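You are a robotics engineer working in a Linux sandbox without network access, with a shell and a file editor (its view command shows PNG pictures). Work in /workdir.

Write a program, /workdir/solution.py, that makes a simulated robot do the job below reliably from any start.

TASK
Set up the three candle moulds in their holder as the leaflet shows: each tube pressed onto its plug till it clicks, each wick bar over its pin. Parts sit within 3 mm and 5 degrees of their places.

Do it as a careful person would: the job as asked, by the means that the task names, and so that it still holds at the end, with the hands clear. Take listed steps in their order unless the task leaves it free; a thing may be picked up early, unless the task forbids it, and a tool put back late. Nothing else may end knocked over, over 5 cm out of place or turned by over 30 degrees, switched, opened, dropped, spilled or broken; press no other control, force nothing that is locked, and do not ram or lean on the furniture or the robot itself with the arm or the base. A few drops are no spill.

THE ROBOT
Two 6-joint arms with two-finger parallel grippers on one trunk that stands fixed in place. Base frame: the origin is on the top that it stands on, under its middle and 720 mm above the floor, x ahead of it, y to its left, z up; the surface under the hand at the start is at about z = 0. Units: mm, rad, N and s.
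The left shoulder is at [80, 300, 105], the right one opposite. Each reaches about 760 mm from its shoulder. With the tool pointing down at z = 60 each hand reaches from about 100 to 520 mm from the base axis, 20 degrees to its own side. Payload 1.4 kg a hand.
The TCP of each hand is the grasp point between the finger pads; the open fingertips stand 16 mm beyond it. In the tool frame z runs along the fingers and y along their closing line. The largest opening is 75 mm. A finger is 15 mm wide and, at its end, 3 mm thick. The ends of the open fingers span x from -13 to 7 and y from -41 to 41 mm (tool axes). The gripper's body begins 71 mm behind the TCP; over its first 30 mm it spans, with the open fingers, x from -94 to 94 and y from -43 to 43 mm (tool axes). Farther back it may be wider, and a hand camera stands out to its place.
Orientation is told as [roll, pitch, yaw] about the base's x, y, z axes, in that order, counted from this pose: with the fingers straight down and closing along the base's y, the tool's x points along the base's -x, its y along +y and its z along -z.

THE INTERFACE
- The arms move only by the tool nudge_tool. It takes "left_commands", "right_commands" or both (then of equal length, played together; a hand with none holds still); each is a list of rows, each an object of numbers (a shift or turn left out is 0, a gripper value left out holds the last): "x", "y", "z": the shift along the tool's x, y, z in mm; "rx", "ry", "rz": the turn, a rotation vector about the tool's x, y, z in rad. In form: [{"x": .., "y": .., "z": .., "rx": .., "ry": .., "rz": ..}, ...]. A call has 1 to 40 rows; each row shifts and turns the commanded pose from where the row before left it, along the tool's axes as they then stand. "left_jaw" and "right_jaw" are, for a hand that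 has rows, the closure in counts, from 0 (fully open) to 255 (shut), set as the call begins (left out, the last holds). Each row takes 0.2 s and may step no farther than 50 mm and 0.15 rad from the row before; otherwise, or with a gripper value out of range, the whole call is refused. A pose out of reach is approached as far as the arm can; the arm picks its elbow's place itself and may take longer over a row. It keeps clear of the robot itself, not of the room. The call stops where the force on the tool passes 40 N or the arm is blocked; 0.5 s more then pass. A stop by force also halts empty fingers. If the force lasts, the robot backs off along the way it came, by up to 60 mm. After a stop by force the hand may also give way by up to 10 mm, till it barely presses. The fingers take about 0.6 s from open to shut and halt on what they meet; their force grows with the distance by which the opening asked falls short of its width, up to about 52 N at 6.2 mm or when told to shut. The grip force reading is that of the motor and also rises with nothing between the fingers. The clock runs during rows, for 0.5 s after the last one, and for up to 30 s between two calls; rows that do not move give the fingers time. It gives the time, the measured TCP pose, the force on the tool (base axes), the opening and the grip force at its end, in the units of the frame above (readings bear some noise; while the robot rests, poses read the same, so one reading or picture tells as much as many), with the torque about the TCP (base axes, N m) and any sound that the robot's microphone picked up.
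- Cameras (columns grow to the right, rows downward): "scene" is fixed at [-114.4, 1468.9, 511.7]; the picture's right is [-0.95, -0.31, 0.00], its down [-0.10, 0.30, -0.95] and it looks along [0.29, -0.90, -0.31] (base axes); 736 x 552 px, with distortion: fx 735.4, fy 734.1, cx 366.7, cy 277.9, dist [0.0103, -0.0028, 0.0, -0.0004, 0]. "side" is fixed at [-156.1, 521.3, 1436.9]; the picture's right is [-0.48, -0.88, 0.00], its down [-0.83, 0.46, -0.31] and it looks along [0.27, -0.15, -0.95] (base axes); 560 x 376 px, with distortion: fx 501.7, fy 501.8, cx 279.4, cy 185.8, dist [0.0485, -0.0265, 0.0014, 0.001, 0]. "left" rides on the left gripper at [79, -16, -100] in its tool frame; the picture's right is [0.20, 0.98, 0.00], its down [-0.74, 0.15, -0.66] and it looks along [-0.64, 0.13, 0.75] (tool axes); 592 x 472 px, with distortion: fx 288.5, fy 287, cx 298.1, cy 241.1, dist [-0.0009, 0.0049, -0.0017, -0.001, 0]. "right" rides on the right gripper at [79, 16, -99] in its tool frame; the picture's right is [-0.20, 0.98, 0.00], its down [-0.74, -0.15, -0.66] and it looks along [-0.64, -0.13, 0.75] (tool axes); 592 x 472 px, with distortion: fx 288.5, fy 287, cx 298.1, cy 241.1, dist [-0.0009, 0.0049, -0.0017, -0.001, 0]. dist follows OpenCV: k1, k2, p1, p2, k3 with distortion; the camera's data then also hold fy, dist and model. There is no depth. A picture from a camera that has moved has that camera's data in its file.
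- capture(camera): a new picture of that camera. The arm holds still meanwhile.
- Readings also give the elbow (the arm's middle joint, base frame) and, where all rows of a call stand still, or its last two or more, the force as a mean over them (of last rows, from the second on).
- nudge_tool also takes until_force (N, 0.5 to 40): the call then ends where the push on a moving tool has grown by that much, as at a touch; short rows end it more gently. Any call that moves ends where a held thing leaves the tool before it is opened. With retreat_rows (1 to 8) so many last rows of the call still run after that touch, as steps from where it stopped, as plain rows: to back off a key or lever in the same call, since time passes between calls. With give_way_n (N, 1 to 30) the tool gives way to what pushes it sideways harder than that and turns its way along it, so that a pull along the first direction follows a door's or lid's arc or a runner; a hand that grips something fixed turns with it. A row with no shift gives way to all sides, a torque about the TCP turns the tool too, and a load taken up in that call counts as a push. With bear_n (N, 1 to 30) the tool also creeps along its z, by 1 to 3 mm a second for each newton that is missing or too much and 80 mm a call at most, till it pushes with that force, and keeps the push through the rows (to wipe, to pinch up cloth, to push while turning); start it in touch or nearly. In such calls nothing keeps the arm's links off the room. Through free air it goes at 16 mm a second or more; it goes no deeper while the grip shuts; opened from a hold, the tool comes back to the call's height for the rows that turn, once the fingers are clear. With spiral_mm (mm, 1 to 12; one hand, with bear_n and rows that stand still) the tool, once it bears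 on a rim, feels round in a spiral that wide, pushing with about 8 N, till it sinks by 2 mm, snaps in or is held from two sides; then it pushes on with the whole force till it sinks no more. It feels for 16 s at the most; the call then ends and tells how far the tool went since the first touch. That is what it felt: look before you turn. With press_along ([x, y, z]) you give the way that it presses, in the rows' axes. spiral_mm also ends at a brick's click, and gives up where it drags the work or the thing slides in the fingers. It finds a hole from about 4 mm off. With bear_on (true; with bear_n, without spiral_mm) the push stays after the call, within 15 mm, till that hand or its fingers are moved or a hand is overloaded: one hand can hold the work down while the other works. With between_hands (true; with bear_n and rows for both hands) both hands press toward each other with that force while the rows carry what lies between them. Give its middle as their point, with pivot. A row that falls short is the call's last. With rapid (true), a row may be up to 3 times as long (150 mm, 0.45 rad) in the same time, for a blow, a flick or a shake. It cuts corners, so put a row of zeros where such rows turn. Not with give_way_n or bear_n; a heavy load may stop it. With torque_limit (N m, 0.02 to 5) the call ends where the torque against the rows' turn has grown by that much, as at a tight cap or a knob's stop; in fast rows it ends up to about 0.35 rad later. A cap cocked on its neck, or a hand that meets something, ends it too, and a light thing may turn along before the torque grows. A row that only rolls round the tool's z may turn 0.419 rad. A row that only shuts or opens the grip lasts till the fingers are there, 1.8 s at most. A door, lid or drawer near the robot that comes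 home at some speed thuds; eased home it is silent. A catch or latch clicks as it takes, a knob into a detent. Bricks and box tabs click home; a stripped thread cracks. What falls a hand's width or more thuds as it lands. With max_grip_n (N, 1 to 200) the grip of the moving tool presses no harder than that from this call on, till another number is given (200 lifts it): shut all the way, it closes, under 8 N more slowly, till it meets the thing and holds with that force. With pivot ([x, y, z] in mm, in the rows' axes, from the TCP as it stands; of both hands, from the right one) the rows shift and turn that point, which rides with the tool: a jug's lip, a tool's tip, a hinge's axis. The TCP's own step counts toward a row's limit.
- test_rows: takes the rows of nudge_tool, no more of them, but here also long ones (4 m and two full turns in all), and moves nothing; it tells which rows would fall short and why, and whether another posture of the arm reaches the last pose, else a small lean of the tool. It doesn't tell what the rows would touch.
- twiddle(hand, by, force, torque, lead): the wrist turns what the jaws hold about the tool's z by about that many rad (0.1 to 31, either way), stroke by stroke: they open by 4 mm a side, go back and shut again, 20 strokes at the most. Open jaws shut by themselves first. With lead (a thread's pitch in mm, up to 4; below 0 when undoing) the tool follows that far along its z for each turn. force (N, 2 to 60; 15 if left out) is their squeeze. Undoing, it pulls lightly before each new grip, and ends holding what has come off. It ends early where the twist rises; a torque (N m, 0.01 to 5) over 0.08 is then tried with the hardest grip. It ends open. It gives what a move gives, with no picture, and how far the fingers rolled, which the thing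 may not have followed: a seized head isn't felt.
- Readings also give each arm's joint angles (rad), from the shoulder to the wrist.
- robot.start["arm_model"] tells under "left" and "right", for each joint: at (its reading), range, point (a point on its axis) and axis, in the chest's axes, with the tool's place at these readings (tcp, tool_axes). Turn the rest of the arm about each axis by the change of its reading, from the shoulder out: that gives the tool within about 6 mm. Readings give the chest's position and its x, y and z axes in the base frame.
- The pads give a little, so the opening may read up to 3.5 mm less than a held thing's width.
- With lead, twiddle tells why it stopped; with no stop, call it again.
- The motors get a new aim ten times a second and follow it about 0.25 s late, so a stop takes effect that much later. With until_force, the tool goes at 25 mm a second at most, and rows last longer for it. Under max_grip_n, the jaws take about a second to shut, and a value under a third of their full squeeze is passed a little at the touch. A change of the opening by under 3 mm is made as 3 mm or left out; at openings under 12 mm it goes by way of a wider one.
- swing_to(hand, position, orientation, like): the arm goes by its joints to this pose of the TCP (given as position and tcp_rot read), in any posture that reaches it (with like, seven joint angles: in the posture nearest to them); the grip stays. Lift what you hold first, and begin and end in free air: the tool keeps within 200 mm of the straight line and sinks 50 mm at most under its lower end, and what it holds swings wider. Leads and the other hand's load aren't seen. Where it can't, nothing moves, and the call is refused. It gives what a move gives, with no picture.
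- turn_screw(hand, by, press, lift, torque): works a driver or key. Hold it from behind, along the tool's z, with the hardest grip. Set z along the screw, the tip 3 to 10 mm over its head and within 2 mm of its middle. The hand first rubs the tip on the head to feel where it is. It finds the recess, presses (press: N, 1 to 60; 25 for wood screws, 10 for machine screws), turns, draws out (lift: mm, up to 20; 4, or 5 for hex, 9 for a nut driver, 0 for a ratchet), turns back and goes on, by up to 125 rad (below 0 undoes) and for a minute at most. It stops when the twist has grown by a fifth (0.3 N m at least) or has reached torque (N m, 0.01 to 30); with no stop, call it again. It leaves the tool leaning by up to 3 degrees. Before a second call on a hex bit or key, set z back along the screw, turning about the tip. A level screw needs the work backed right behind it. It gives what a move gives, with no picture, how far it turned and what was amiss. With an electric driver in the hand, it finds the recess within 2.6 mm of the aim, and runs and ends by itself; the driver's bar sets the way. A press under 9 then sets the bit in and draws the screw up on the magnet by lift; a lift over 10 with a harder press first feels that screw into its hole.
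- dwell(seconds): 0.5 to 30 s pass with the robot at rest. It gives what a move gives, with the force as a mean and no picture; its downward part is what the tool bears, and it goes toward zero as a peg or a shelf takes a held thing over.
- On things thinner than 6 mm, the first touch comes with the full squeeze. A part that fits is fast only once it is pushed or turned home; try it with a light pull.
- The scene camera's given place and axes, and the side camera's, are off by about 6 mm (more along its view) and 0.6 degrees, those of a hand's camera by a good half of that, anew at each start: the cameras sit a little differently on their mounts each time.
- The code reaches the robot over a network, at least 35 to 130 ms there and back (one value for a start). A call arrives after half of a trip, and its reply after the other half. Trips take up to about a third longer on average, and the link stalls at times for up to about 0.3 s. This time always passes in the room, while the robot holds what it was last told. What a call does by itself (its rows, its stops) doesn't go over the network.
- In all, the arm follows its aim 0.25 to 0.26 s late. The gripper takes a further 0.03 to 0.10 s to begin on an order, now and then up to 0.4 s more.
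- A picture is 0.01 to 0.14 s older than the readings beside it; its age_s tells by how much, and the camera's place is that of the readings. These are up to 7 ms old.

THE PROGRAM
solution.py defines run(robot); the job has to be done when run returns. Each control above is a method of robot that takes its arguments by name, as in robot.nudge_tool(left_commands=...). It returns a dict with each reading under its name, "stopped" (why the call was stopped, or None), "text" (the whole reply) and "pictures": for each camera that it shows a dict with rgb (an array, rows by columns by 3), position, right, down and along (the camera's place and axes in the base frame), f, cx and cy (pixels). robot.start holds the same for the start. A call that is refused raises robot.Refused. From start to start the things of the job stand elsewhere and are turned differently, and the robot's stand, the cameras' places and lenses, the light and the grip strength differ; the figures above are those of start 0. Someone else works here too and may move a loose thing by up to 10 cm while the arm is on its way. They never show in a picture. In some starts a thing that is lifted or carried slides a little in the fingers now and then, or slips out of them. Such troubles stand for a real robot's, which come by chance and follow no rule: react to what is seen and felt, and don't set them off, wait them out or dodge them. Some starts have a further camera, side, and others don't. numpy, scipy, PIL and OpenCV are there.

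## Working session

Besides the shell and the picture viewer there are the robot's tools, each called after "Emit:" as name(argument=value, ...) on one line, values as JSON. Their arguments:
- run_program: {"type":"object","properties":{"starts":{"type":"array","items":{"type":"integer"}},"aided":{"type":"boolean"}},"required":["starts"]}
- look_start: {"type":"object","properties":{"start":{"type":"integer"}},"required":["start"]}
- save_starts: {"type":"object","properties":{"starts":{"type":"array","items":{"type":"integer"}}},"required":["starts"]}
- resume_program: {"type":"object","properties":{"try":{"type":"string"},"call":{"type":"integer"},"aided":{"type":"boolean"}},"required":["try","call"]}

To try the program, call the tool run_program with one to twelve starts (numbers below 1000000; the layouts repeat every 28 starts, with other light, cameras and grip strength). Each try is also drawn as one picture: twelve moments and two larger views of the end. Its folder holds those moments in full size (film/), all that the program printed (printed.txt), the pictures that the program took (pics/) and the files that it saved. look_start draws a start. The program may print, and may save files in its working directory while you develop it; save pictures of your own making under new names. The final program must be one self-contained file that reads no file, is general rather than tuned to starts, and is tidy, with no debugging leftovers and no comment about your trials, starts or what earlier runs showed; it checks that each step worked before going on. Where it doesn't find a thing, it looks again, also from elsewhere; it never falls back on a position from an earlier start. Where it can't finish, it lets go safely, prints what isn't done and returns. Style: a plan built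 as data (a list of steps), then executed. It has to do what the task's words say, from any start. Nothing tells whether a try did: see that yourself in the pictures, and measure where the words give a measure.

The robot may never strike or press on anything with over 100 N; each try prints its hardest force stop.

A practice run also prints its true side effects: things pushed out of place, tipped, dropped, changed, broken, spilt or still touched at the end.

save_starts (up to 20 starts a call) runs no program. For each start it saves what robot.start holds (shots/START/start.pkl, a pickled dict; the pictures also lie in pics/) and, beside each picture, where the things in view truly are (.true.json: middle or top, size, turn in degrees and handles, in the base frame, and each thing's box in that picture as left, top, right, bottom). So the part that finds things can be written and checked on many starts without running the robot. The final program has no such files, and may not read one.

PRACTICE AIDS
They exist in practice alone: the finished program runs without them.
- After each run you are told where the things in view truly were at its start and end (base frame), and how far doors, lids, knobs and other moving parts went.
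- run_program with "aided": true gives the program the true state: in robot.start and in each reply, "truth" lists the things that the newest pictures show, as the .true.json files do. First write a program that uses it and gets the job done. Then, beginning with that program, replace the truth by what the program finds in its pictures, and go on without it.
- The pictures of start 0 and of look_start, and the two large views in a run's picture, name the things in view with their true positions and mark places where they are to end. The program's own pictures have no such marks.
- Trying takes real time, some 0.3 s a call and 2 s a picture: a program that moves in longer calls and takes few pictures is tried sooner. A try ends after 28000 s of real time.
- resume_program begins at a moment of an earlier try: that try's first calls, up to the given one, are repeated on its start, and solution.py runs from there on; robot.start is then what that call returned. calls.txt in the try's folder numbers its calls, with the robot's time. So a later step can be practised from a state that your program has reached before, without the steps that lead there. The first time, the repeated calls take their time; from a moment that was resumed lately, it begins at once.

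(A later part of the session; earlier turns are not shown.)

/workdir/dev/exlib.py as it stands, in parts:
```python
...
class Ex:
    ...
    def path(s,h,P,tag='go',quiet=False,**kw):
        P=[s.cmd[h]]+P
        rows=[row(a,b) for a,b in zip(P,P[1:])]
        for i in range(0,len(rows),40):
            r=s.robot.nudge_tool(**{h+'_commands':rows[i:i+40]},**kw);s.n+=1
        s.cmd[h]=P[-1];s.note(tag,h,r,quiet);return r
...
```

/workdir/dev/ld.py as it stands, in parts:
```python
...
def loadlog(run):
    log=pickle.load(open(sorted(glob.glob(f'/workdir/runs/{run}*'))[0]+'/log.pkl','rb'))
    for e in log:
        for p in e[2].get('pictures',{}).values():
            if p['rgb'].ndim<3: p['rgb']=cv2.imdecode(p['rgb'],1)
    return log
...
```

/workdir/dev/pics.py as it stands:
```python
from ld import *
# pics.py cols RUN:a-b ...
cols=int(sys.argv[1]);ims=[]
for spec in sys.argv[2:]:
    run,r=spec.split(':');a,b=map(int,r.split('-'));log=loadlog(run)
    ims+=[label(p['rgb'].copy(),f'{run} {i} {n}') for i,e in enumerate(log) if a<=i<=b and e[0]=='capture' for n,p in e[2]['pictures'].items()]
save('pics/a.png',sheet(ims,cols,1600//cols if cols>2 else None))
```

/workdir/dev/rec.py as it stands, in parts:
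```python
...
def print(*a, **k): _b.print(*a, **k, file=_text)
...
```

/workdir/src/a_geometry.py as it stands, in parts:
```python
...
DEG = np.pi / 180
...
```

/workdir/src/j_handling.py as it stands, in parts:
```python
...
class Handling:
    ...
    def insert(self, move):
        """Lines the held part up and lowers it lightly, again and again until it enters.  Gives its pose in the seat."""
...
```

```bash
cd /workdir; tail -75 runs/018_start18/dbg.txt | cut -c1-170 | grep -v "^    see.*tube\|hover\|opening"
```

```text
439    press 4 [ -2.12  -0.97   0.63   0.24   0.5  -30.  ] [ 3.3 -2.2  6.6] 
440    press 8 [ -2.86  -0.76  -0.58   0.38   0.58 -30.07] [-5.9  3.7  3.9] 
441    press 12 [ -3.02  -0.6   -1.07   0.29   0.66 -30.  ] [-1.3  0.4 11.1] 
442    press 16 [ -3.9   -0.11  -2.07   0.5    1.02 -30.12] [-3.7  3.2 11.5] 
443    press 20 [ -4.66   0.23  -3.77   0.46   1.27 -30.1 ] [-1.7  1.1 18.4] snap
444    press 24 [ -5.78   2.5   -5.85   0.87   1.93 -30.01] [-0.3  0.6 22.4] snap
    see slim plug 0.87 10.3 [-1.38 -0.49  0.19 -0.07 -0.41 -0.01]
  check slim tube [-0.39 -0.23  0.69  0.11  0.39 -0.  ]
    inspect long bar [('long bar', 0.93), ('middle bar', 0.77), ('short bar', 0.73)] [0.09 2.07]
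451 move long bar left w 14.0 hold [-2.59  0.   24.66] 15 from [527.05 224.83   0.  ] to [256.96  19.98  93.  ] True (17, 17)
    see long bar 0.99 10.7 [-0.05 -0.87 -1.56  0.52 -0.02  0.28]
    see long bar 0.99 11.3 [-0.2  -0.31  0.64  0.32  0.13 -0.16]
    held long bar 0.92 8.9 [-0.65 -0.14 -1.06  0.04 -0.22 -0.45]
    held long bar 0.91 9.1 [ 0.04  0.03 -0.    0.01 -0.22  0.06]
    held long bar 0.9 8.9 [ 0.06  0.05 -0.05 -0.03  0.17 -0.13]
470    tap [0 0] [ 0.68  0.48 18.6 ] entry 24.0 [ 2.  -2.1  2.2]
    down [-0.36 -0.06  1.47] [ 2.1 -3.   0.7]
    see long bar 1.0 10.4 [-0.03 -0.    0.06  1.19  0.04  0.06]
  check long bar [-0.03 -0.    0.06  1.19  0.04  0.06]
    inspect middle bar [('middle bar', 0.93), ('short bar', 0.77)] [-0.56  0.94]
477 move middle bar left w 14.0 hold [-4.23  0.   24.06] 25 from [528.52  92.71   0.  ] to [346.96  20.02 123.  ] True (18, 18)
    see middle bar 1.0 9.9 [-0.1   0.24 -1.31  0.47 -0.12  0.63]
    see middle bar 0.95 10.2 [-0.78 -2.17  0.52  0.05 -0.01 -0.48]
    held middle bar 0.88 8.2 [-0.59 -0.02 -0.19 -0.06 -0.47 -0.24]
    held middle bar 0.97 9.2 [-0.06  0.1  -0.05  0.11 -0.03 -0.07]
    held middle bar 0.95 8.9 [ 0.03 -0.03 -0.07  0.12  0.1   0.04]
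494    tap [0 0] [ 0.03 -0.43 19.02] entry 24.0 [ 2.5 -3.1  1.6]
    down [ 0.13 -0.35  1.46] [ 3.8 -2.9  1.6]
    see middle bar 0.92 10.0 [-2.41  0.37  2.21 -0.35 -0.84  0.01]
  check middle bar [-2.42  0.37  2.2  -0.35 -0.84  0.01]
    inspect short bar [('short bar', 0.85)] [-0.25 -1.53]
501 move short bar left w 54.0 hold [-0.   -7.07 19.07] 45 from [294.01 186.96   0.  ] to [431.96  20.07 153.  ] True (17, 17)
    see short bar 0.44 -1.1 [ 1.   -9.11  5.61  0.08  0.2  -0.15]
507 Trouble in the step "lay the short bar over its pin": the short bar is not seen where it should be
    inspect short bar [('short bar', 0.94)] [0.82 3.63]
509 move short bar left w 14.0 hold [-5.    0.   23.66] 30 from [217.06 217.93   0.  ] to [431.96  20.07 153.  ] True (21, 21)
    see short bar 0.95 8.6 [ 1.   -0.2  -0.52  0.49  0.13  0.87]
    see short bar 0.94 9.6 [ 0.61  0.45  0.3  -0.13 -0.03 -0.47]
    held short bar 0.96 8.6 [ 0.44  0.04 -0.3   0.24 -0.61 -0.25]
    held short bar 0.86 7.1 [ 0.47 -0.18 -0.94  0.08  0.9  -0.06]
    held short bar 0.94 8.4 [ 0.04  0.03 -0.09 -0.03 -0.15 -0.18]
528    tap [0 0] [-1.07 -1.43 16.06] entry 24.0 [ 4.7 -3.6  2.5]
    down [-0.21  0.26  1.17] [ 4.1 -3.1  2.4]
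    see short bar 0.86 7.5 [-0.91  0.21  1.33  1.26  0.74  1.34]
  check short bar [-0.89  0.24  1.33  1.28  0.76  1.31]
    see long bar 0.93 12.0 [ 0.45  0.06 -0.72 -0.13 -0.04 -0.42]
  check long bar [ 0.46  0.06 -0.72 -0.13 -0.04 -0.42]
541 Trouble in the step "check the middle mould": the middle bar does not sit as it should
    on base middle bar 0.37 -1.6 [  4.08   1.51   1.59  -3.19  -0.27 -29.98]
   missing ['middle bar']
    on base middle bar 0.38 -0.9 [ 1.42 -0.29  1.31  4.8  -2.3   1.41]
543 Trouble in the step "check the middle mould": there is no way to take the middle bar to its place
543 Trouble in the step "check the middle mould": there is no way to take the middle bar to its place
543 Trouble in the step "check the middle mould": there is no way to take the middle bar to its place
543 Trouble in the step "check the middle mould": there is no way to take the middle bar to its place
543 Trouble in the step "check the middle mould": there is no way to take the middle bar to its place
Not done: check the middle mould; check the slim mould
```

View /workdir/runs/018_start18/film.png

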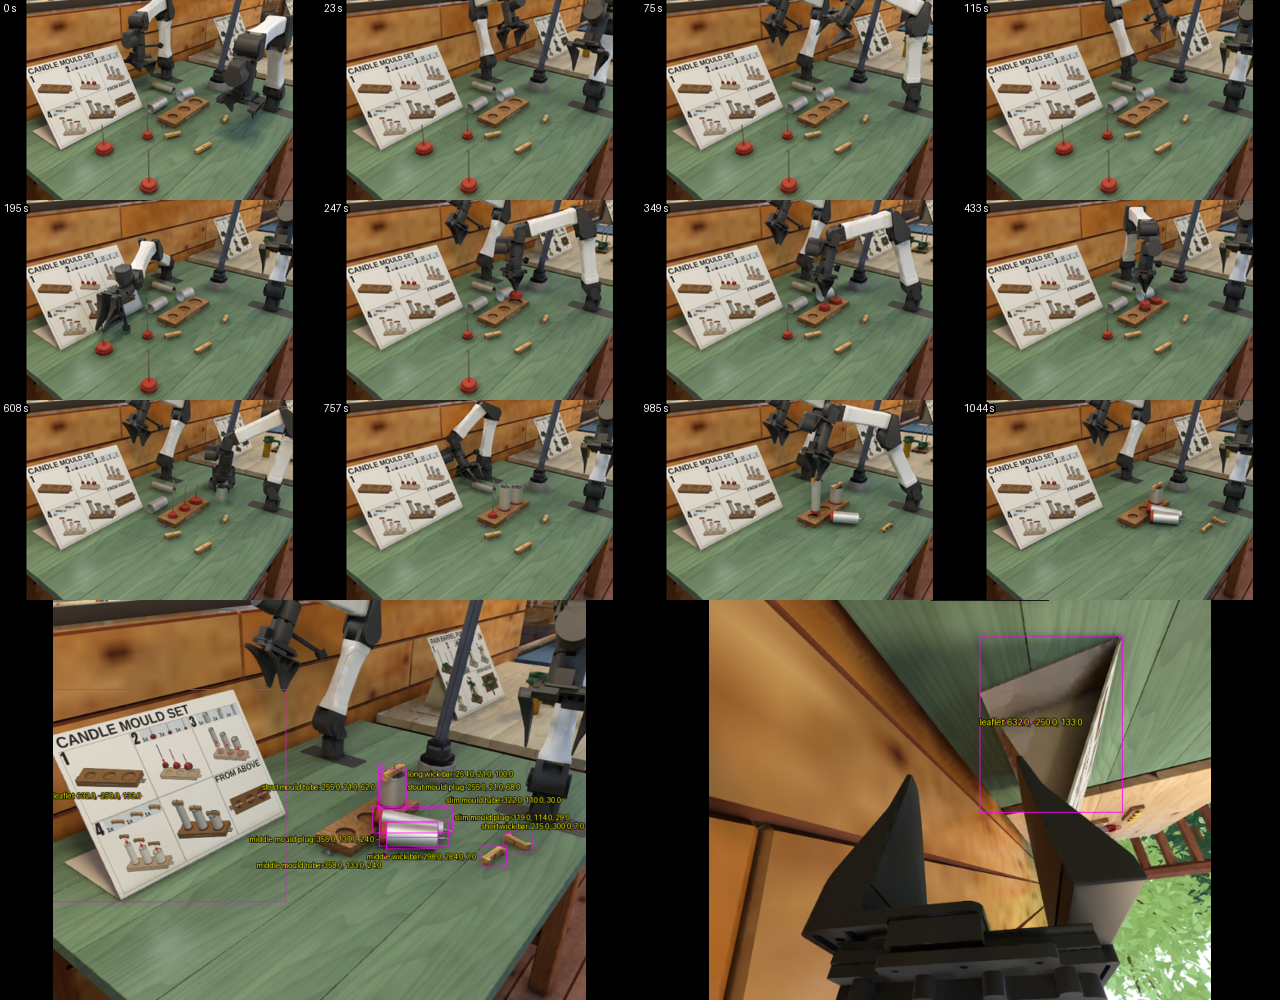

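```bash
cd /workdir; OMP_NUM_THREADS=1 python3 dev/pics.py 4 018_start18:491-508 018_start18:525-536; cat > /tmp/q.py <<'E'
import sys;sys.path.insert(0,'/workdir/dev')
from ld import *
log=loadlog(sys.argv[1]);side=sys.argv[2]
for i in range(int(sys.argv[3]),int(sys.argv[4])):
    n,k,r=log[i]
    if n=='capture': print(i,n,k);continue
    rows=k.get(side+'_commands',[])
    print(i,len(rows),{a:b for a,b in k.items() if 'comm' not in a},np.array(r[side+'_position']),np.array(r[side+'_tcp_rot'])/DEG,np.array(r[side+'_ft_force']),r[side+'_opening'],r.get('heard'),r['stopped'])
E
python3 /tmp/q.py 018_start18 left 492 503;python3 /tmp/q.py 018_start18 left 527 536
```

```text
492 3 {} [341.5  19.4 172.3] [  0.23 -24.58  -0.97] [ 2.8 -2.9  2.4] 13.3 None None
493 7 {} [341.1  19.1 162.2] [ -0.23 -24.98  -0.52] [ 2.5 -3.1  1.6] 13.3 None None
494 8 {} [341.2  18.9 144.7] [  0.06 -24.81  -0.8 ] [ 3.8 -2.9  1.6] 13.3 None None
495 5 {'left_jaw': 128} [341.9  19.4 144.3] [  0.11 -24.81  -0.69] [ 0.3  0.8 -1.3] 35.7 None None
496 6 {} [327.4  21.5 173.2] [  0.52 -24.29  -0.8 ] [ 0.7  0.9 -3.1] 35.7 None None
497 capture {'camera': 'left'}
498 27 {} [341.2 211.5 133.7] [  43.6   -23.2  -127.37] [ 1.9  0.2 -1.2] 35.7 None None
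499 5 {'left_jaw': 0} [340.7 211.6 133.7] [  43.83  -23.2  -127.43] [ 2.1  0.4 -0.3] 36.5 None None
500 capture {'camera': 'left'}
501 12 {} [291.4 212.1  40. ] [  1.38 -46.7  -77.01] [2.  0.9 0.4] 74.9 thud None
502 5 {'left_jaw': 0} [290.  212.3  39.8] [  0.8  -46.41 -76.49] [ 0.4  1.3 -0.6] 74.9 None None
527 7 {} [427.5  20.4 189.7] [  0.8  -30.08  -1.2 ] [ 4.7 -3.6  2.5] 12.9 None None
528 7 {} [428.5  21.7 174.9] [  1.2  -29.91  -1.26] [ 4.1 -3.1  2.4] 12.9 None None
529 5 {'left_jaw': 130} [428.2  20.3 174.6] [  1.2  -29.91  -1.38] [ 1.5  1.1 -0.1] 27.0 None None
530 6 {} [411.1  19.  196.5] [  1.78 -28.76  -1.83] [-2.3  4.  -4.7] 27.0 None None
531 capture {'camera': 'left'}
532 11 {} [243.5  -5.6 175.5] [ -9.68 -15.18  11.75] [ 2.5 -2.4  2.4] 37.2 thud None
533 5 {'left_jaw': 0} [242.6  -6.3 175.4] [ -9.8  -15.13  11.69] [ 1.9 -1.4  1.2] 74.9 None None
534 capture {'camera': 'left'}
535 6 {} [321.9   0.7 198.6] [-14.73 -15.41  12.72] [-3.4  2.3 -2.5] 74.9 None None
```

View /workdir/pics/a.png

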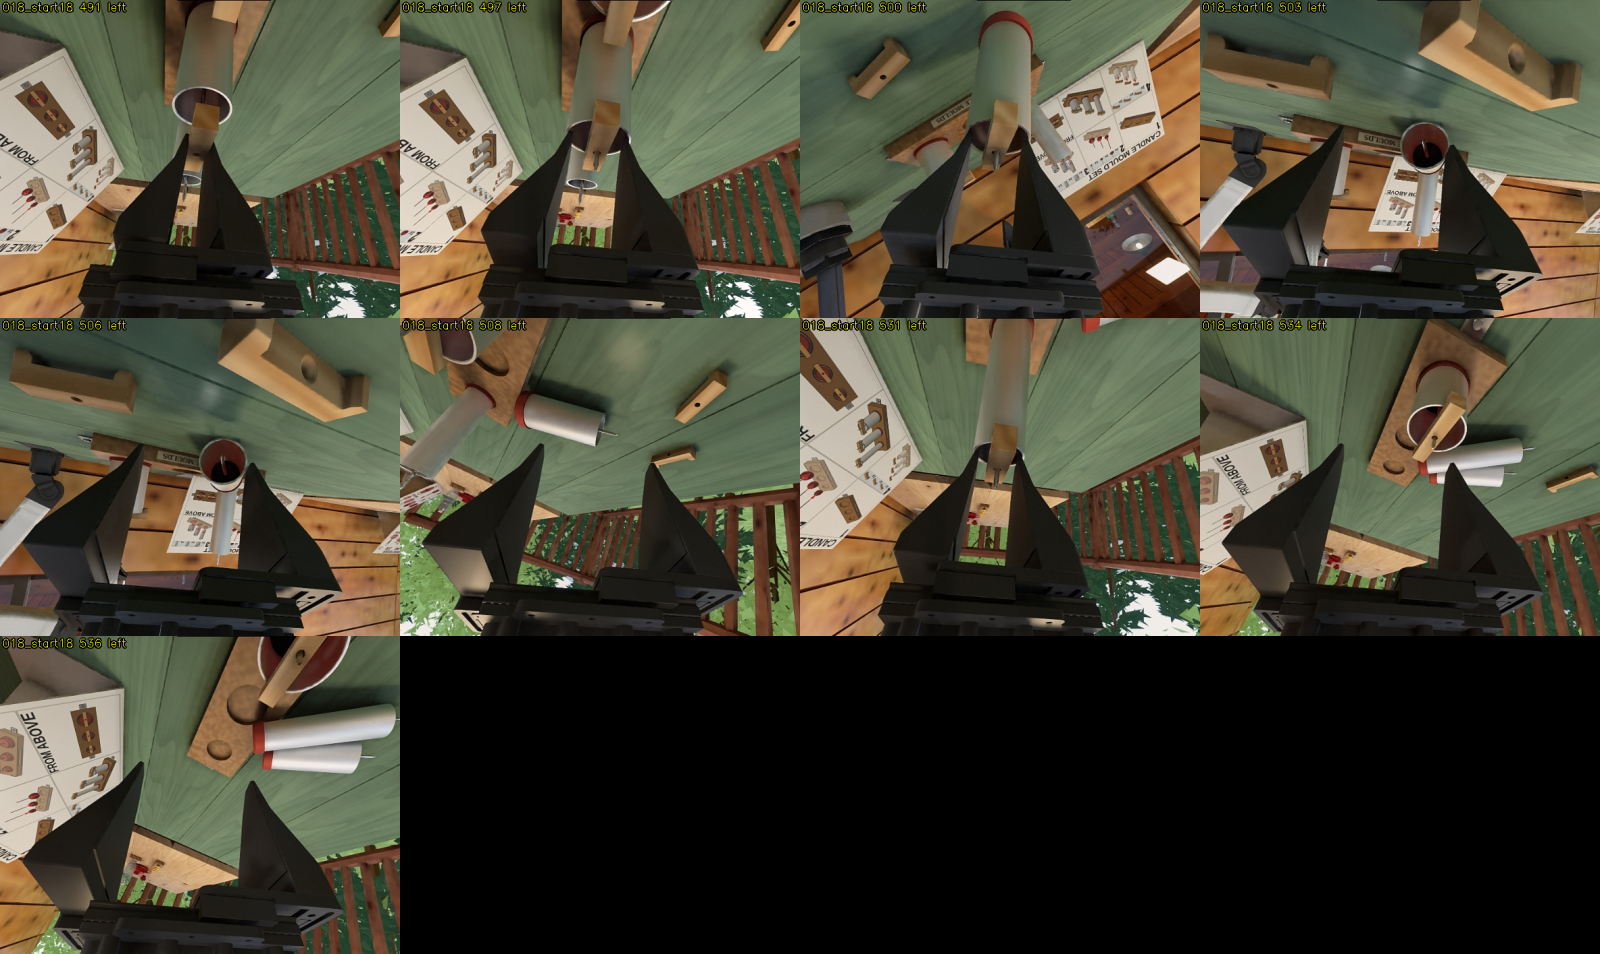

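```bash
cd /workdir && wc -l src/*.py && cat src/a_geometry.py src/b_robot.py src/c_things.py
```

```text
   155 src/a_geometry.py
   119 src/b_robot.py
   242 src/c_things.py
   315 src/d_vision.py
   146 src/e_arm.py
   186 src/f_scene.py
   112 src/g_survey.py
   238 src/h_survey.py
   142 src/i_planner.py
   283 src/j_handling.py
    46 src/k_job.py
  1984 total
"""Sets up three candle moulds: plugs into the holder, tubes onto the plugs, bars over the pins.

Lengths are in mm and angles in rad.  A pose is a 4 x 4 matrix; most functions also take stacks of them.
"""
import contextlib
import copy
import functools
import itertools
from collections import namedtuple

import cv2
import numpy as np
from scipy.sparse.csgraph import dijkstra
from scipy.spatial.transform import Rotation

DEG = np.pi / 180
X, Y, Z = range(3)


class Trouble(Exception):
    """A step did not work out, but may do so when it is tried afresh."""


class NoWay(Trouble):
    """An arm cannot get to a posture; it has not moved."""


# ---------------------------------------------------------------- geometry

def shift(x=0., y=0., z=0.):
    offset = np.stack(np.broadcast_arrays(x, y, z), -1)
    pose = np.tile(np.eye(4), offset.shape[:-1] + (1, 1))
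    pose[..., :3, 3] = offset
    return pose


def turn(axis, angle):
    pose = np.tile(np.eye(4), np.shape(angle) + (1, 1))
    i, j = (axis + 1) % 3, (axis + 2) % 3
    pose[..., i, i] = pose[..., j, j] = np.cos(angle)
    pose[..., j, i] = np.sin(angle)
    pose[..., i, j] = -np.sin(angle)
    return pose


def twist(motion):
    """The pose that a shift and a rotation vector stand for."""
    pose = shift(*np.moveaxis(np.asarray(motion, float)[..., :3], -1, 0))
    pose[..., :3, :3] = Rotation.from_rotvec(np.asarray(motion, float)[..., 3:]).as_matrix()
    return pose


def untwist(pose):
    return np.concatenate([pose[..., :3, 3], Rotation.from_matrix(pose[..., :3, :3]).as_rotvec()], -1)


inverse = np.linalg.inv


def apply(pose, points):
    return points @ np.swapaxes(pose[..., :3, :3], -1, -2) + pose[..., None, :3, 3]


def length(vector):
    return np.linalg.norm(vector, axis=-1)


def unit(vector):
    return vector / np.maximum(length(vector), 1e-9)[..., None]


def apart(a, b):
    """Distance between the origins of two poses."""
    return length(a[..., :3, 3] - b[..., :3, 3])


def between(a, b, shares):
    """Poses on the straight way from a to b."""
    return a @ twist(np.outer(shares, untwist(inverse(a) @ b)))


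def least_squares(residual, start, spread, softness, rounds=4):
    """Robust Gauss-Newton with a zero-mean prior.  Gives the solution and the information in the data."""
    x = np.array(start, float)
    for _ in range(rounds):
        r = residual(x)
        slope = np.array([(residual(x + step) - r) / 1e-4 for step in 1e-4 * np.eye(len(x))]).T
        weight = 1 / (1 + (r / softness) ** 2)
        information = slope.T @ (slope * weight[:, None])
        x -= np.linalg.solve(information + np.diag(spread ** -2.), slope.T @ (weight * r) + x / spread ** 2)
    return x, information


class Solid(namedtuple('Solid', 'pose half')):
    """A box (three half sizes) or a cylinder about z (radius and half height)."""

    def at(self, pose):
        return Solid(pose @ self.pose, self.half)

    def distance(self, points):
        x, y, z = np.moveaxis(np.abs((points - self.pose[:3, 3]) @ self.pose[:3, :3]), -1, 0)
        reach = (x, y, z) if len(self.half) == 3 else (np.sqrt(x * x + y * y), z)
        over = [r - h for r, h in zip(reach, self.half)]
        return np.sqrt(sum(np.maximum(o, 0) ** 2 for o in over)) + np.minimum(np.maximum.reduce(over), 0)

    def corners(self):
        """Points whose convex hull is the solid."""
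        if len(self.half) == 3:
            return apply(self.pose, np.array(list(itertools.product((-1, 1), repeat=3))) * self.half)
        radius, height = self.half
        return apply(self.pose, np.vstack([ring(radius, z, 24)[:, 0] for z in (-height, height)]))


def box(low, high):
    return Solid(shift(*np.add(low, high) / 2), np.subtract(high, low) / 2)


def cylinder(radius, bottom, top):
    return Solid(shift(z=(bottom + top) / 2), (radius, (top - bottom) / 2))


def segment(a, b, count):
    """Samples of a straight edge: for each a point and, a short way along the edge, a second one."""
    a, b = np.array(a, float), np.array(b, float)
    points = a + (np.arange(count)[:, None] + .5) / count * (b - a)
    return np.stack([points, points + .2 * unit(b - a)], 1)


def ring(radius, z, count):
    """Samples of a circular edge about the z axis, in the form that segment gives."""
    angle = np.arange(count)[:, None] * 2 * np.pi / count + np.array([0, .01])
    return np.stack([radius * np.cos(angle), radius * np.sin(angle), 0 * angle + z], -1)


def beads(a, b, radius, count):
    """A row of spheres (x, y, z, radius)."""
    return np.c_[np.linspace(a, b, count), np.full(count, radius)]


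def hoop(radius, z, thickness):
    """Spheres on a circle about the z axis."""
    return np.c_[ring(radius, z, 12)[:, 0], np.full(12, thickness)]


def narrow(room, frames, spheres, solids):
    """Lowers room to the gaps between spheres that ride on these frames and solids, each with an allowance."""
    middle = spheres[:, :3].mean(0)
    reach = np.max(length(spheres[:, :3] - middle) + spheres[:, 3])
    centres, hubs = apply(frames, spheres[:, :3]), apply(frames, middle[None])[:, 0]
    for solid, allowance in solids:
        near = solid.distance(hubs) - reach - allowance < room
        if near.any():
            room[near] = np.minimum(room[near], (solid.distance(centres[near]) - spheres[:, 3]).min(1) - allowance)


# ---------------------------------------------------------------- the robot's build

SIDES = {'left': 1, 'right': -1}
ARM_BASE = np.array([60., 300., 105.])
SHOULDER, UPPER_ARM, FOREARM, WRIST = 20., 264.05, np.array([245., 0., 60.]), 74.
TOOL = np.array([44., 0., 166.3])
DOWN = turn(Y, np.pi)
JOINT_LOW = np.array([-2.583, -1.535, .035, -1.535, .2, -2.059])
JOINT_HIGH = np.array([3.019, 2.059, 3.054, 1.535, 2.94, 2.059])
STIFFNESS = np.array([80., 80., 80., 10., 10., 10.])  # N m per rad
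FRICTION = np.array([.25, .65, .55, .55, .4, .5]) * DEG  # by how much a joint trails its aim
MASSES = [(1, (0, 0, 132), 1.4), (2, (130, 0, 50), 1.), (4, (0, 0, 0), .5), (5, (-40, 0, -105), .9)]  # link, place, kg
WIDEST = 75.


def links(side, q):
    """The frames of the six links; the last one is the tool's."""
    q = np.moveaxis(q, -1, 0)
    steps = [shift(*ARM_BASE * (1, side, 1)) @ turn(Z, -side * q[0]),
             shift(SHOULDER) @ turn(Y, q[1]),
             shift(z=UPPER_ARM) @ turn(Y, q[2] - np.pi / 2),
             shift(*FOREARM) @ turn(Y, q[3] - np.pi / 2),
             shift(z=-WRIST) @ turn(X, side * (q[4] - np.pi / 2)),
             turn(Z, side * q[5]) @ DOWN @ shift(*TOOL)]
    return list(itertools.accumulate(steps, np.matmul))


def joints_for(side, tool):
    """Joint angles for tool poses; NaN where they are out of reach."""
    x, y, z = np.moveaxis(tool[..., :3, 3] - tool[..., :3, :3] @ TOOL - ARM_BASE * (1, side, 1), -1, 0)
    heading = np.arctan2(y, x)
    local = turn(Z, -heading) @ tool @ DOWN
    pitch = np.arctan2(local[..., 0, 2], local[..., 2, 2])
    lean = np.arcsin(np.clip(-local[..., 1, 2], -1, 1))
    roll = np.arctan2(local[..., 1, 0], local[..., 1, 1])
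    out, up = np.hypot(x, y) - SHOULDER + WRIST * np.sin(pitch), z + WRIST * np.cos(pitch)
    fore = length(FOREARM)
    cosine = (out ** 2 + up ** 2 - UPPER_ARM ** 2 - fore ** 2) / (2 * UPPER_ARM * fore)
    bend = np.arccos(np.where(np.abs(cosine) < 1, cosine, np.nan))
    shoulder = np.arctan2(out, up) - np.arctan2(fore * np.sin(bend), UPPER_ARM + fore * np.cos(bend))
    elbow = bend + np.arctan2(FOREARM[Z], FOREARM[X])
    return np.stack([-side * heading, shoulder, elbow, pitch + np.pi - shoulder - elbow,
                     np.pi / 2 + side * lean, side * roll], -1)


def joint_axes(side, frames):
    """A point on each joint's axis, and the axis."""
    points = np.stack([frame[..., :3, 3] for frame in frames[:5] + frames[4:5]], -2)
    columns = [(Z, -side), (Y, 1), (Y, 1), (Y, 1), (X, side), (Z, -side)]
    return points, np.stack([sign * frame[..., :3, axis] for frame, (axis, sign) in zip(frames, columns)], -2)


def joint_torques(side, frames, point, force):
    """Torques (N m) about the joints from a force (N) at a point."""
    origins, axes = joint_axes(side, frames)
    return np.sum(np.cross(point[..., None, :] - origins, force) * axes, -1) / 1000


def weight_torques(side, q):
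    frames = links(side, q)
    return sum(joint_torques(side, frames, (frames[link] @ shift(*place))[..., :3, 3], (0, 0, -9.81 * mass))
               * (np.arange(6) <= link) for link, place, mass in MASSES)


def finger_spheres(opening):
    """Small spheres that cover both fingers; rows give depth, back edge and thickness."""
    rows = [(14.5, -5, 3), (8, -12, 4), (0, -19, 5.5), (-9, -28, 7), (-19, -37, 11), (-31, -49, 16), (-44, -62, 22), (-57, -82, 25)]
    one = np.vstack([beads((6.5 - t / 2, opening / 2 + t / 2, z), (back + t / 2, opening / 2 + t / 2, z), t / 2,
                           int((6.5 - back) / (t + 3)) + 2) for z, back, t in rows])
    return np.vstack([one, one * (1, -1, 1, 1)])


def hand_spheres(side):
    """The gripper's body, its motor and the camera on its stalk, in the tool's frame."""
    return np.vstack([beads((-76, y, -84), (-11, y, -84), 22, 3) for y in (-26, 0, 26)]
                     + [beads((-44, 0, -120), (-44, 0, -165), 35, 3), beads((-5, 0, -116), (62, -14 * side, -118), 11, 5),
                        [(86, -17 * side, -108, 19)]])


LINK_SPHERES = {1: beads((0, 0, 0), (0, 0, UPPER_ARM), 42, 7),
                2: np.vstack([[(18, 0, 38, 44)], beads((55, 0, 60), (245, 0, 60), 38, 6)]),
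                3: beads((0, 0, -45), (66, 0, -70), 37, 3)}
LINK_BOXES = [(1, box((-38, -42, -35), (38, 42, UPPER_ARM + 40))), (2, box((-30, -40, 20), (280, 40, 98))),
              (3, box((-35, -36, -110), (102, 36, 0))), (5, box((-98, -64, -200), (10, 64, 16))),
              (5, box((0, -34, -130), (104, 34, -90)))]
MAST = [cylinder(57, 0, 44), cylinder(42, 44, 130), cylinder(27, 0, 900).at(shift(z=110) @ turn(Y, -.273))]


def arm_foot(side):
    place = shift(ARM_BASE[X], side * ARM_BASE[Y])
    return [cylinder(48, 0, 125).at(place), box((-38, -102, 0), (38, 102, 10)).at(place)]


def gripper_hulls(opening):
    """Convex shapes, in the tool's frame, that cover what the gripper hides from its own camera."""
    cuts = [[(x, opening / 2 + y, z) for x in (6.3, back) for y in (0, thickness)]
            for z, back, thickness in [(16, -7, 3), (-10, -29, 7.4), (-54, -72, 26), (-69, -90, 26)]]
    fingers = [np.array(a + b) * (1, sign, 1) for a, b in zip(cuts, cuts[1:]) for sign in (-1, 1)]
    return fingers + [box((-94, -46, -112), (9, 46, -60)).corners()]


def camera_mount(side):
    """Where the hand's camera is meant to sit in the tool's frame."""
    right, along = np.array([.2032 * side, .9791, 0]), np.array([-.6429, .1335 * side, .7542])
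    mount = shift(79., -16.4 * side, -99.3)
    mount[:3, :3] = Rotation.from_matrix(np.transpose([right, np.cross(along, right), along])).as_matrix()
    return mount


def finger_outline(opening):
    """Samples of the edges that the fingers show to the hand's camera, in the tool's frame."""
    outer = [(5.8, 3.3, 13), (5.8, 5.6, 0), (5.8, 7.4, -10), (5.8, 10.6, -18), (5.8, 17.8, -35), (5.8, 24.8, -52)]
    inner = [(-8.8, .2, 13), (-14.4, .2, 7), (-24.7, .6, -5), (-38.4, 1.5, -20), (-51.8, 2.4, -35)]
    tip = [(4.2, .7, 18.6), (4.2, 1.8, 18.6)]
    one = np.vstack([segment(a, b, 6) for line in (outer, inner, tip) for a, b in zip(line, line[1:])])
    one += (0, opening / 2, 0)
    return np.vstack([one, one * (1, -1, 1)])


# ---------------------------------------------------------------- the things on the table

Mould = namedtuple('Mould', 'name bar_name pocket_x plug_radius tube_length')
MOULDS = [Mould('stout', 'long', -90., 30., 70.), Mould('middle', 'middle', 0., 25., 100.),
          Mould('slim', 'short', 85., 20., 130.)]
HOLDER_TOP, POCKET_FLOOR, TUBE_WALL = 22., 14., 2.
FLANGE, SPIGOT, PIN_RADIUS, PIN_OVER_TUBE = 13., 23., 1.5, 24.
BAR_WIDTH, BAR_HEIGHT, BAR_FOOT = 14., 17., 7.
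TABLE, RED, WOOD, GREY, GLINT = range(5)  # the colours that are told apart; GLINT is a thin bright line
Holds = namedtuple('Holds', 'poses widths costs seat_costs')


def box_edges(low, high, counts):
    """Samples of a box's edges; counts gives their number along x, y and z."""
    corners = np.array(list(itertools.product(*zip(low, high))), float)
    return np.vstack([segment(a, b, counts[np.argmax(a != b)])
                      for a, b in itertools.combinations(corners, 2) if np.sum(a != b) == 1])


def flanks(radius, bottom, top, eye, count):
    """Samples of the two lines where the side of a cylinder turns away from the eye."""
    half = np.arccos(min(1, radius / np.hypot(eye[X], eye[Y])))
    angles = np.arctan2(eye[Y], eye[X]) + np.array([-half, half])
    return np.vstack([segment((x, y, bottom), (x, y, top), count)
                      for x, y in zip(radius * np.cos(angles), radius * np.sin(angles))])


class Thing:
    """Its shape is given in its own frame: solids that fill it, and the edges that an eye may see."""
    pose = None

    def solids_at(self, pose=None):
        return [solid.at(self.pose if pose is None else pose) for solid in self.solids]

    def hull(self):
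        """Points whose convex hull is the patch of its colour."""
        return np.vstack([solid.corners() for solid in self.solids if min(solid.half) > PIN_RADIUS])

    def shows_heading(self, pose):
        """Whether a turn about the vertical is to be told from its edges."""
        return False

    def shows_rim_only(self, pose):
        return False


class Holder(Thing):
    """The origin lies under the middle pocket, and x points to the slim one."""
    name, colour, seat, is_seated = 'holder', WOOD, np.eye(4), True
    low, high = (-140, -45, 0), (130, 45, HOLDER_TOP)
    solids = [box(low, high)]

    def edges(self, eye):
        rims = [ring(mould.plug_radius + 1, HOLDER_TOP, 40) + (mould.pocket_x, 0, 0) for mould in MOULDS]
        return np.vstack([box_edges(self.low, self.high, (44, 18, 4))] + rims)


class Leaflet(Thing):
    """A board that leans back on a foot; it faces along its -y."""
    name, colour = 'leaflet', GREY
    slope = np.arctan2(265, 136)
    solids = [box((-210, 0, -25), (210, 298, 0)).at(shift(y=-96) @ turn(X, slope)), box((-210, -20, 0), (210, 97, 130))]


class Stack(Thing):
    """Things in their seats, taken as one.  Its frame is the holder's."""

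    def __init__(self, *things):
        self.things, self.name = things, things[-1].name
        self.solids = [solid for thing in things for solid in thing.solids_at(thing.seat)]

    def edges(self, eye):
        return np.vstack([apply(thing.seat, thing.edges(apply(inverse(thing.seat), eye[None])[0])) for thing in self.things])


def only(allowed, cost):
    return np.where(allowed, cost, np.inf)


def joined(*holds):
    return Holds(*map(np.concatenate, zip(*holds)))


class Part(Thing):
    """A loose part.  While it is held, grip is its pose in the tool's frame.

    rests are the ways in which it may lie on the table, and turns the motions that leave it looking the same.
    holds are poses of the tool in its frame; each has a cost, and a further one for putting the part in its seat.
    askew are errors of its pose that the closing fingers put right, each with a cost.
    seat is its place in the holder's frame, on the stack called base.  It comes down there from the height lift,
    its tip meets the base at the height entry unless it is lined up, and it is let go at the height release.
    leeway is how far it may then seem to be off: sideways, in height, in tilt and in heading.
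    """
    grip, is_round, is_seated, is_upset = None, True, False, False
    tip, release, back_off, askew = np.eye(4), 0., 55., [(np.eye(4), 0.)]

    def __init__(self, mould):
        self.mould, self.tube_radius = mould, mould.plug_radius - 2

    def holds_across(self, width, heights, tilts, ahead, frame=np.eye(4), cost=0.):
        """The fingers close on the frame's z axis, this far beyond the TCP, and lean away from the camera by the tilt."""
        height, tilt = np.array(list(itertools.product(heights, tilts))).T
        poses = frame @ shift(z=height) @ turn(Y, -tilt * DEG) @ DOWN @ shift(z=-ahead)
        room = np.full(len(poses), 50.)
        for side in SIDES.values():
            narrow(room, poses, hand_spheres(side), [(solid, 0) for solid in self.solids])
        costs, seat_costs = self.judge(height, tilt)
        return Holds(*(column[room > 3] for column in (poses, np.full(len(poses), width), costs + cost, seat_costs + cost)))

    def resting(self, rotation):
        """Its pose on the table when it is turned so."""
        return shift(z=-min(solid.corners()[:, Z].min() for solid in self.solids_at(rotation))) @ rotation

    def upset(self):
        """From now on it may also lie as it would after a fall."""
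        if not self.is_upset:
            rests, holds = self.fallen()
            self.rests, self.holds, self.is_upset = self.rests + rests, joined(self.holds, *holds), True

    def fallen(self):
        return [], []

    def sits_well(self, offset):
        return all(np.abs([length(offset[:2]), offset[2], length(offset[3:5]), offset[5]]) < self.leeway)

    def spheres(self, pose):
        return np.c_[apply(pose, self.beads[:, :3]), self.beads[:, 3]]

    def shows_heading(self, pose):
        return not self.is_round or abs(pose[Z, Z]) < .9

    def rested(self, pose):
        """The nearest pose in which it rests on the table."""
        rests = (np.array(self.rests)[:, None] @ self.turns).reshape(-1, 4, 4)
        rest = rests[np.argmax(rests[:, Z, :3] @ pose[Z, :3])]
        (a, b), (c, d) = (pose @ inverse(rest))[:2, :2]
        return shift(*pose[:2, 3]) @ turn(Z, np.arctan2(c - b, a + d)) @ rest


class Plug(Part):
    """The origin is the middle of its underside, and z runs up the pin."""
    colour, lift, entry, back_off = RED, 35., HOLDER_TOP - POCKET_FLOOR, 45.
    turns, leeway = turn(Z, np.arange(0, 360, 15) * DEG), (2.5, 2.2, 3 * DEG, np.inf)

    def __init__(self, mould, holder):
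        super().__init__(mould)
        self.name, self.seat, self.base = f'{mould.name} plug', shift(mould.pocket_x, 0, POCKET_FLOOR), Stack(holder)
        self.height = FLANGE + mould.tube_length + PIN_OVER_TUBE
        radius = mould.plug_radius
        self.solids = [cylinder(radius, 0, FLANGE), cylinder(radius - 4.5, FLANGE, 20), cylinder(radius - 6, 20, SPIGOT),
                       cylinder(PIN_RADIUS, SPIGOT, self.height)]
        self.beads = np.vstack([hoop(radius - 8, 10, 11), beads((0, 0, 20), (0, 0, self.height), 4, 20)])
        self.rests = [np.eye(4)]
        self.holds = self.holds_across(2 * PIN_RADIUS, self.height - np.array([15, 35, 55]), range(-50, 81, 10), 0)

    def fallen(self):
        lying = self.resting(turn(Y, np.pi / 2 + np.arctan2(self.mould.plug_radius - 1, self.height - FLANGE)))
        return [lying, turn(Z, np.pi) @ lying], [self.holds_across(2 * PIN_RADIUS, [46], range(-90, 91, 10), 8, cost=3)]

    def judge(self, height, tilt):
        return height / 40, only((tilt > -35) & (tilt < 55), np.abs(tilt - 12) / 12)

    def edges(self, eye):
        radius = self.mould.plug_radius
        return np.vstack([ring(radius, 1, 48), ring(radius, FLANGE, 48), ring(radius - 4.5, 20, 48),
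                          flanks(radius, 2, FLANGE - 1, eye, 5), flanks(PIN_RADIUS, 30, self.height - 5, eye, 22)])


class Tube(Part):
    """The origin is its middle, and z is its axis."""
    colour, entry, presses, has_clicked = GREY, SPIGOT - FLANGE, 0, False
    turns, leeway = np.vstack([Plug.turns, Plug.turns @ DOWN]), (3, 2.5, 3 * DEG, np.inf)

    def __init__(self, plug):
        super().__init__(plug.mould)
        self.name, self.half = f'{self.mould.name} tube', self.mould.tube_length / 2
        self.seat, self.base = plug.seat @ shift(z=FLANGE + self.half), Stack(*plug.base.things, plug)
        self.lift, self.tip = 2 * self.half + PIN_OVER_TUBE + 15, shift(z=-self.half)
        self.solids = [cylinder(self.tube_radius, -self.half, self.half)]
        self.beads = np.vstack([hoop(self.tube_radius - 6, z, 8) for z in np.linspace(5 - self.half, self.half - 5, 9)])
        self.rests = [self.resting(np.eye(4)), self.resting(turn(Y, np.pi / 2))]
        self.holds = joined(self.holds_across(2 * self.tube_radius, np.arange(self.half - 20, -4, -10.), range(-90, 91, 8), 4),
                            self.holds_across(2 * self.tube_radius, [0, self.half - 20], range(-90, 91, 15), 12, cost=12))

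    def judge(self, height, tilt):
        return np.abs(height) / 40, only((tilt > 0) & (tilt < 65), np.abs(tilt - 14) / 6 + np.maximum(0, tilt - 40))

    def shows_rim_only(self, pose):
        """Standing, its side mirrors the table."""
        return not self.shows_heading(pose)

    def edges(self, eye):
        return np.vstack([ring(self.tube_radius - wall, z, 48) for z in (-self.half, self.half) for wall in (0, TUBE_WALL)]
                         + [flanks(self.tube_radius, 2 - self.half, self.half - 2, eye, 30)])


class Bar(Part):
    """The origin lies under the hole, level with the soles of its feet, and x runs along it."""
    colour, is_round, lift, entry, release, back_off = WOOD, False, PIN_OVER_TUBE + 14, PIN_OVER_TUBE, 3., 32.
    turns, tip, leeway = turn(Z, np.array([0, np.pi])), shift(z=BAR_FOOT), (3, 2.5, 4 * DEG, 3 * DEG)
    askew = [(shift(z=12) @ turn(Z, yaw * DEG) @ turn(X, roll * DEG) @ shift(z=-12), 9. * (abs(yaw) + abs(roll)) / 20)
             for yaw in (0, -24, 24) for roll in (0, -18, 18)]

    def __init__(self, plug, tube):
        super().__init__(plug.mould)
        self.name, self.span = f'{self.mould.bar_name} bar', 2 * self.mould.plug_radius + 14
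        self.seat, self.base = tube.seat @ shift(z=tube.half - BAR_FOOT), Stack(plug, tube)
        x, y = self.span / 2, BAR_WIDTH / 2
        self.solids = [box((-x, -y, BAR_FOOT), (x, y, BAR_HEIGHT)),
                       box((-x, -y, 0), (8 - x, y, BAR_FOOT)), box((x - 8, -y, 0), (x, y, BAR_FOOT))]
        self.beads = beads((6 - x, 0, 9), (x - 6, 0, 9), 11, 8)
        self.rests = [np.eye(4)]
        profile = [(x, BAR_HEIGHT), (x, 0), (x - 6.5, 0), (x - 8, 4), (x - 8, BAR_FOOT)]
        profile += [(-along, up) for along, up in profile[::-1]]
        lines = [((a[0], side, a[1]), (b[0], side, b[1])) for side in (-y, y) for a, b in zip(profile, np.roll(profile, 1, 0))]
        lines += [((a[0], -y, a[1]), (a[0], y, a[1])) for a in profile]
        self.samples = np.vstack([segment(a, b, int(length(np.subtract(a, b)) ** .5 * 2)) for a, b in lines]
                                 + [ring(2.3, z, 12) for z in (BAR_FOOT, BAR_HEIGHT)])
        self.fits_lengthwise, tilts = self.span < WIDEST - 8, range(-50, 66, 5)
        self.holds = self.holds_across(BAR_WIDTH, [15], tilts, 10)
        if self.fits_lengthwise:
            self.holds = joined(self.holds, self.holds_across(self.span, [12], tilts, 10, turn(Z, np.pi / 2)))

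    def fallen(self):
        """It is turned upright about its length if the fingers span that, and else by standing it on one end."""
        tilts, middle = range(-165, 181, 15), shift(z=BAR_HEIGHT / 2 + 1)
        if self.fits_lengthwise:
            holds = [self.holds_across(self.span, [0], tilts, 11, middle @ turn(Z, np.pi / 2), 3)]
        else:
            holds = [self.holds_across(BAR_WIDTH, [0], tilts, 11, middle, 3),
                     self.holds_across(BAR_HEIGHT - BAR_FOOT, [0], tilts, 12, shift(z=12) @ turn(X, np.pi / 2), 3)]
        holds += [self.holds_across(BAR_WIDTH, [15], range(-50, 66, 10), 10, shift(end * (self.span / 2 - 11)), 4) for end in (-1, 1)]
        rotations = [turn(axis, angle * DEG) for axis, angle in ((X, 90), (X, -90), (Y, 90), (Y, -90), (X, 180))]
        return [self.resting(rotation) for rotation in rotations], holds

    def judge(self, height, tilt):
        return np.minimum(np.abs(tilt - 10) / 15, 4), only(np.abs(tilt) < 66, 0)

    def edges(self, eye):
        return self.samples
```

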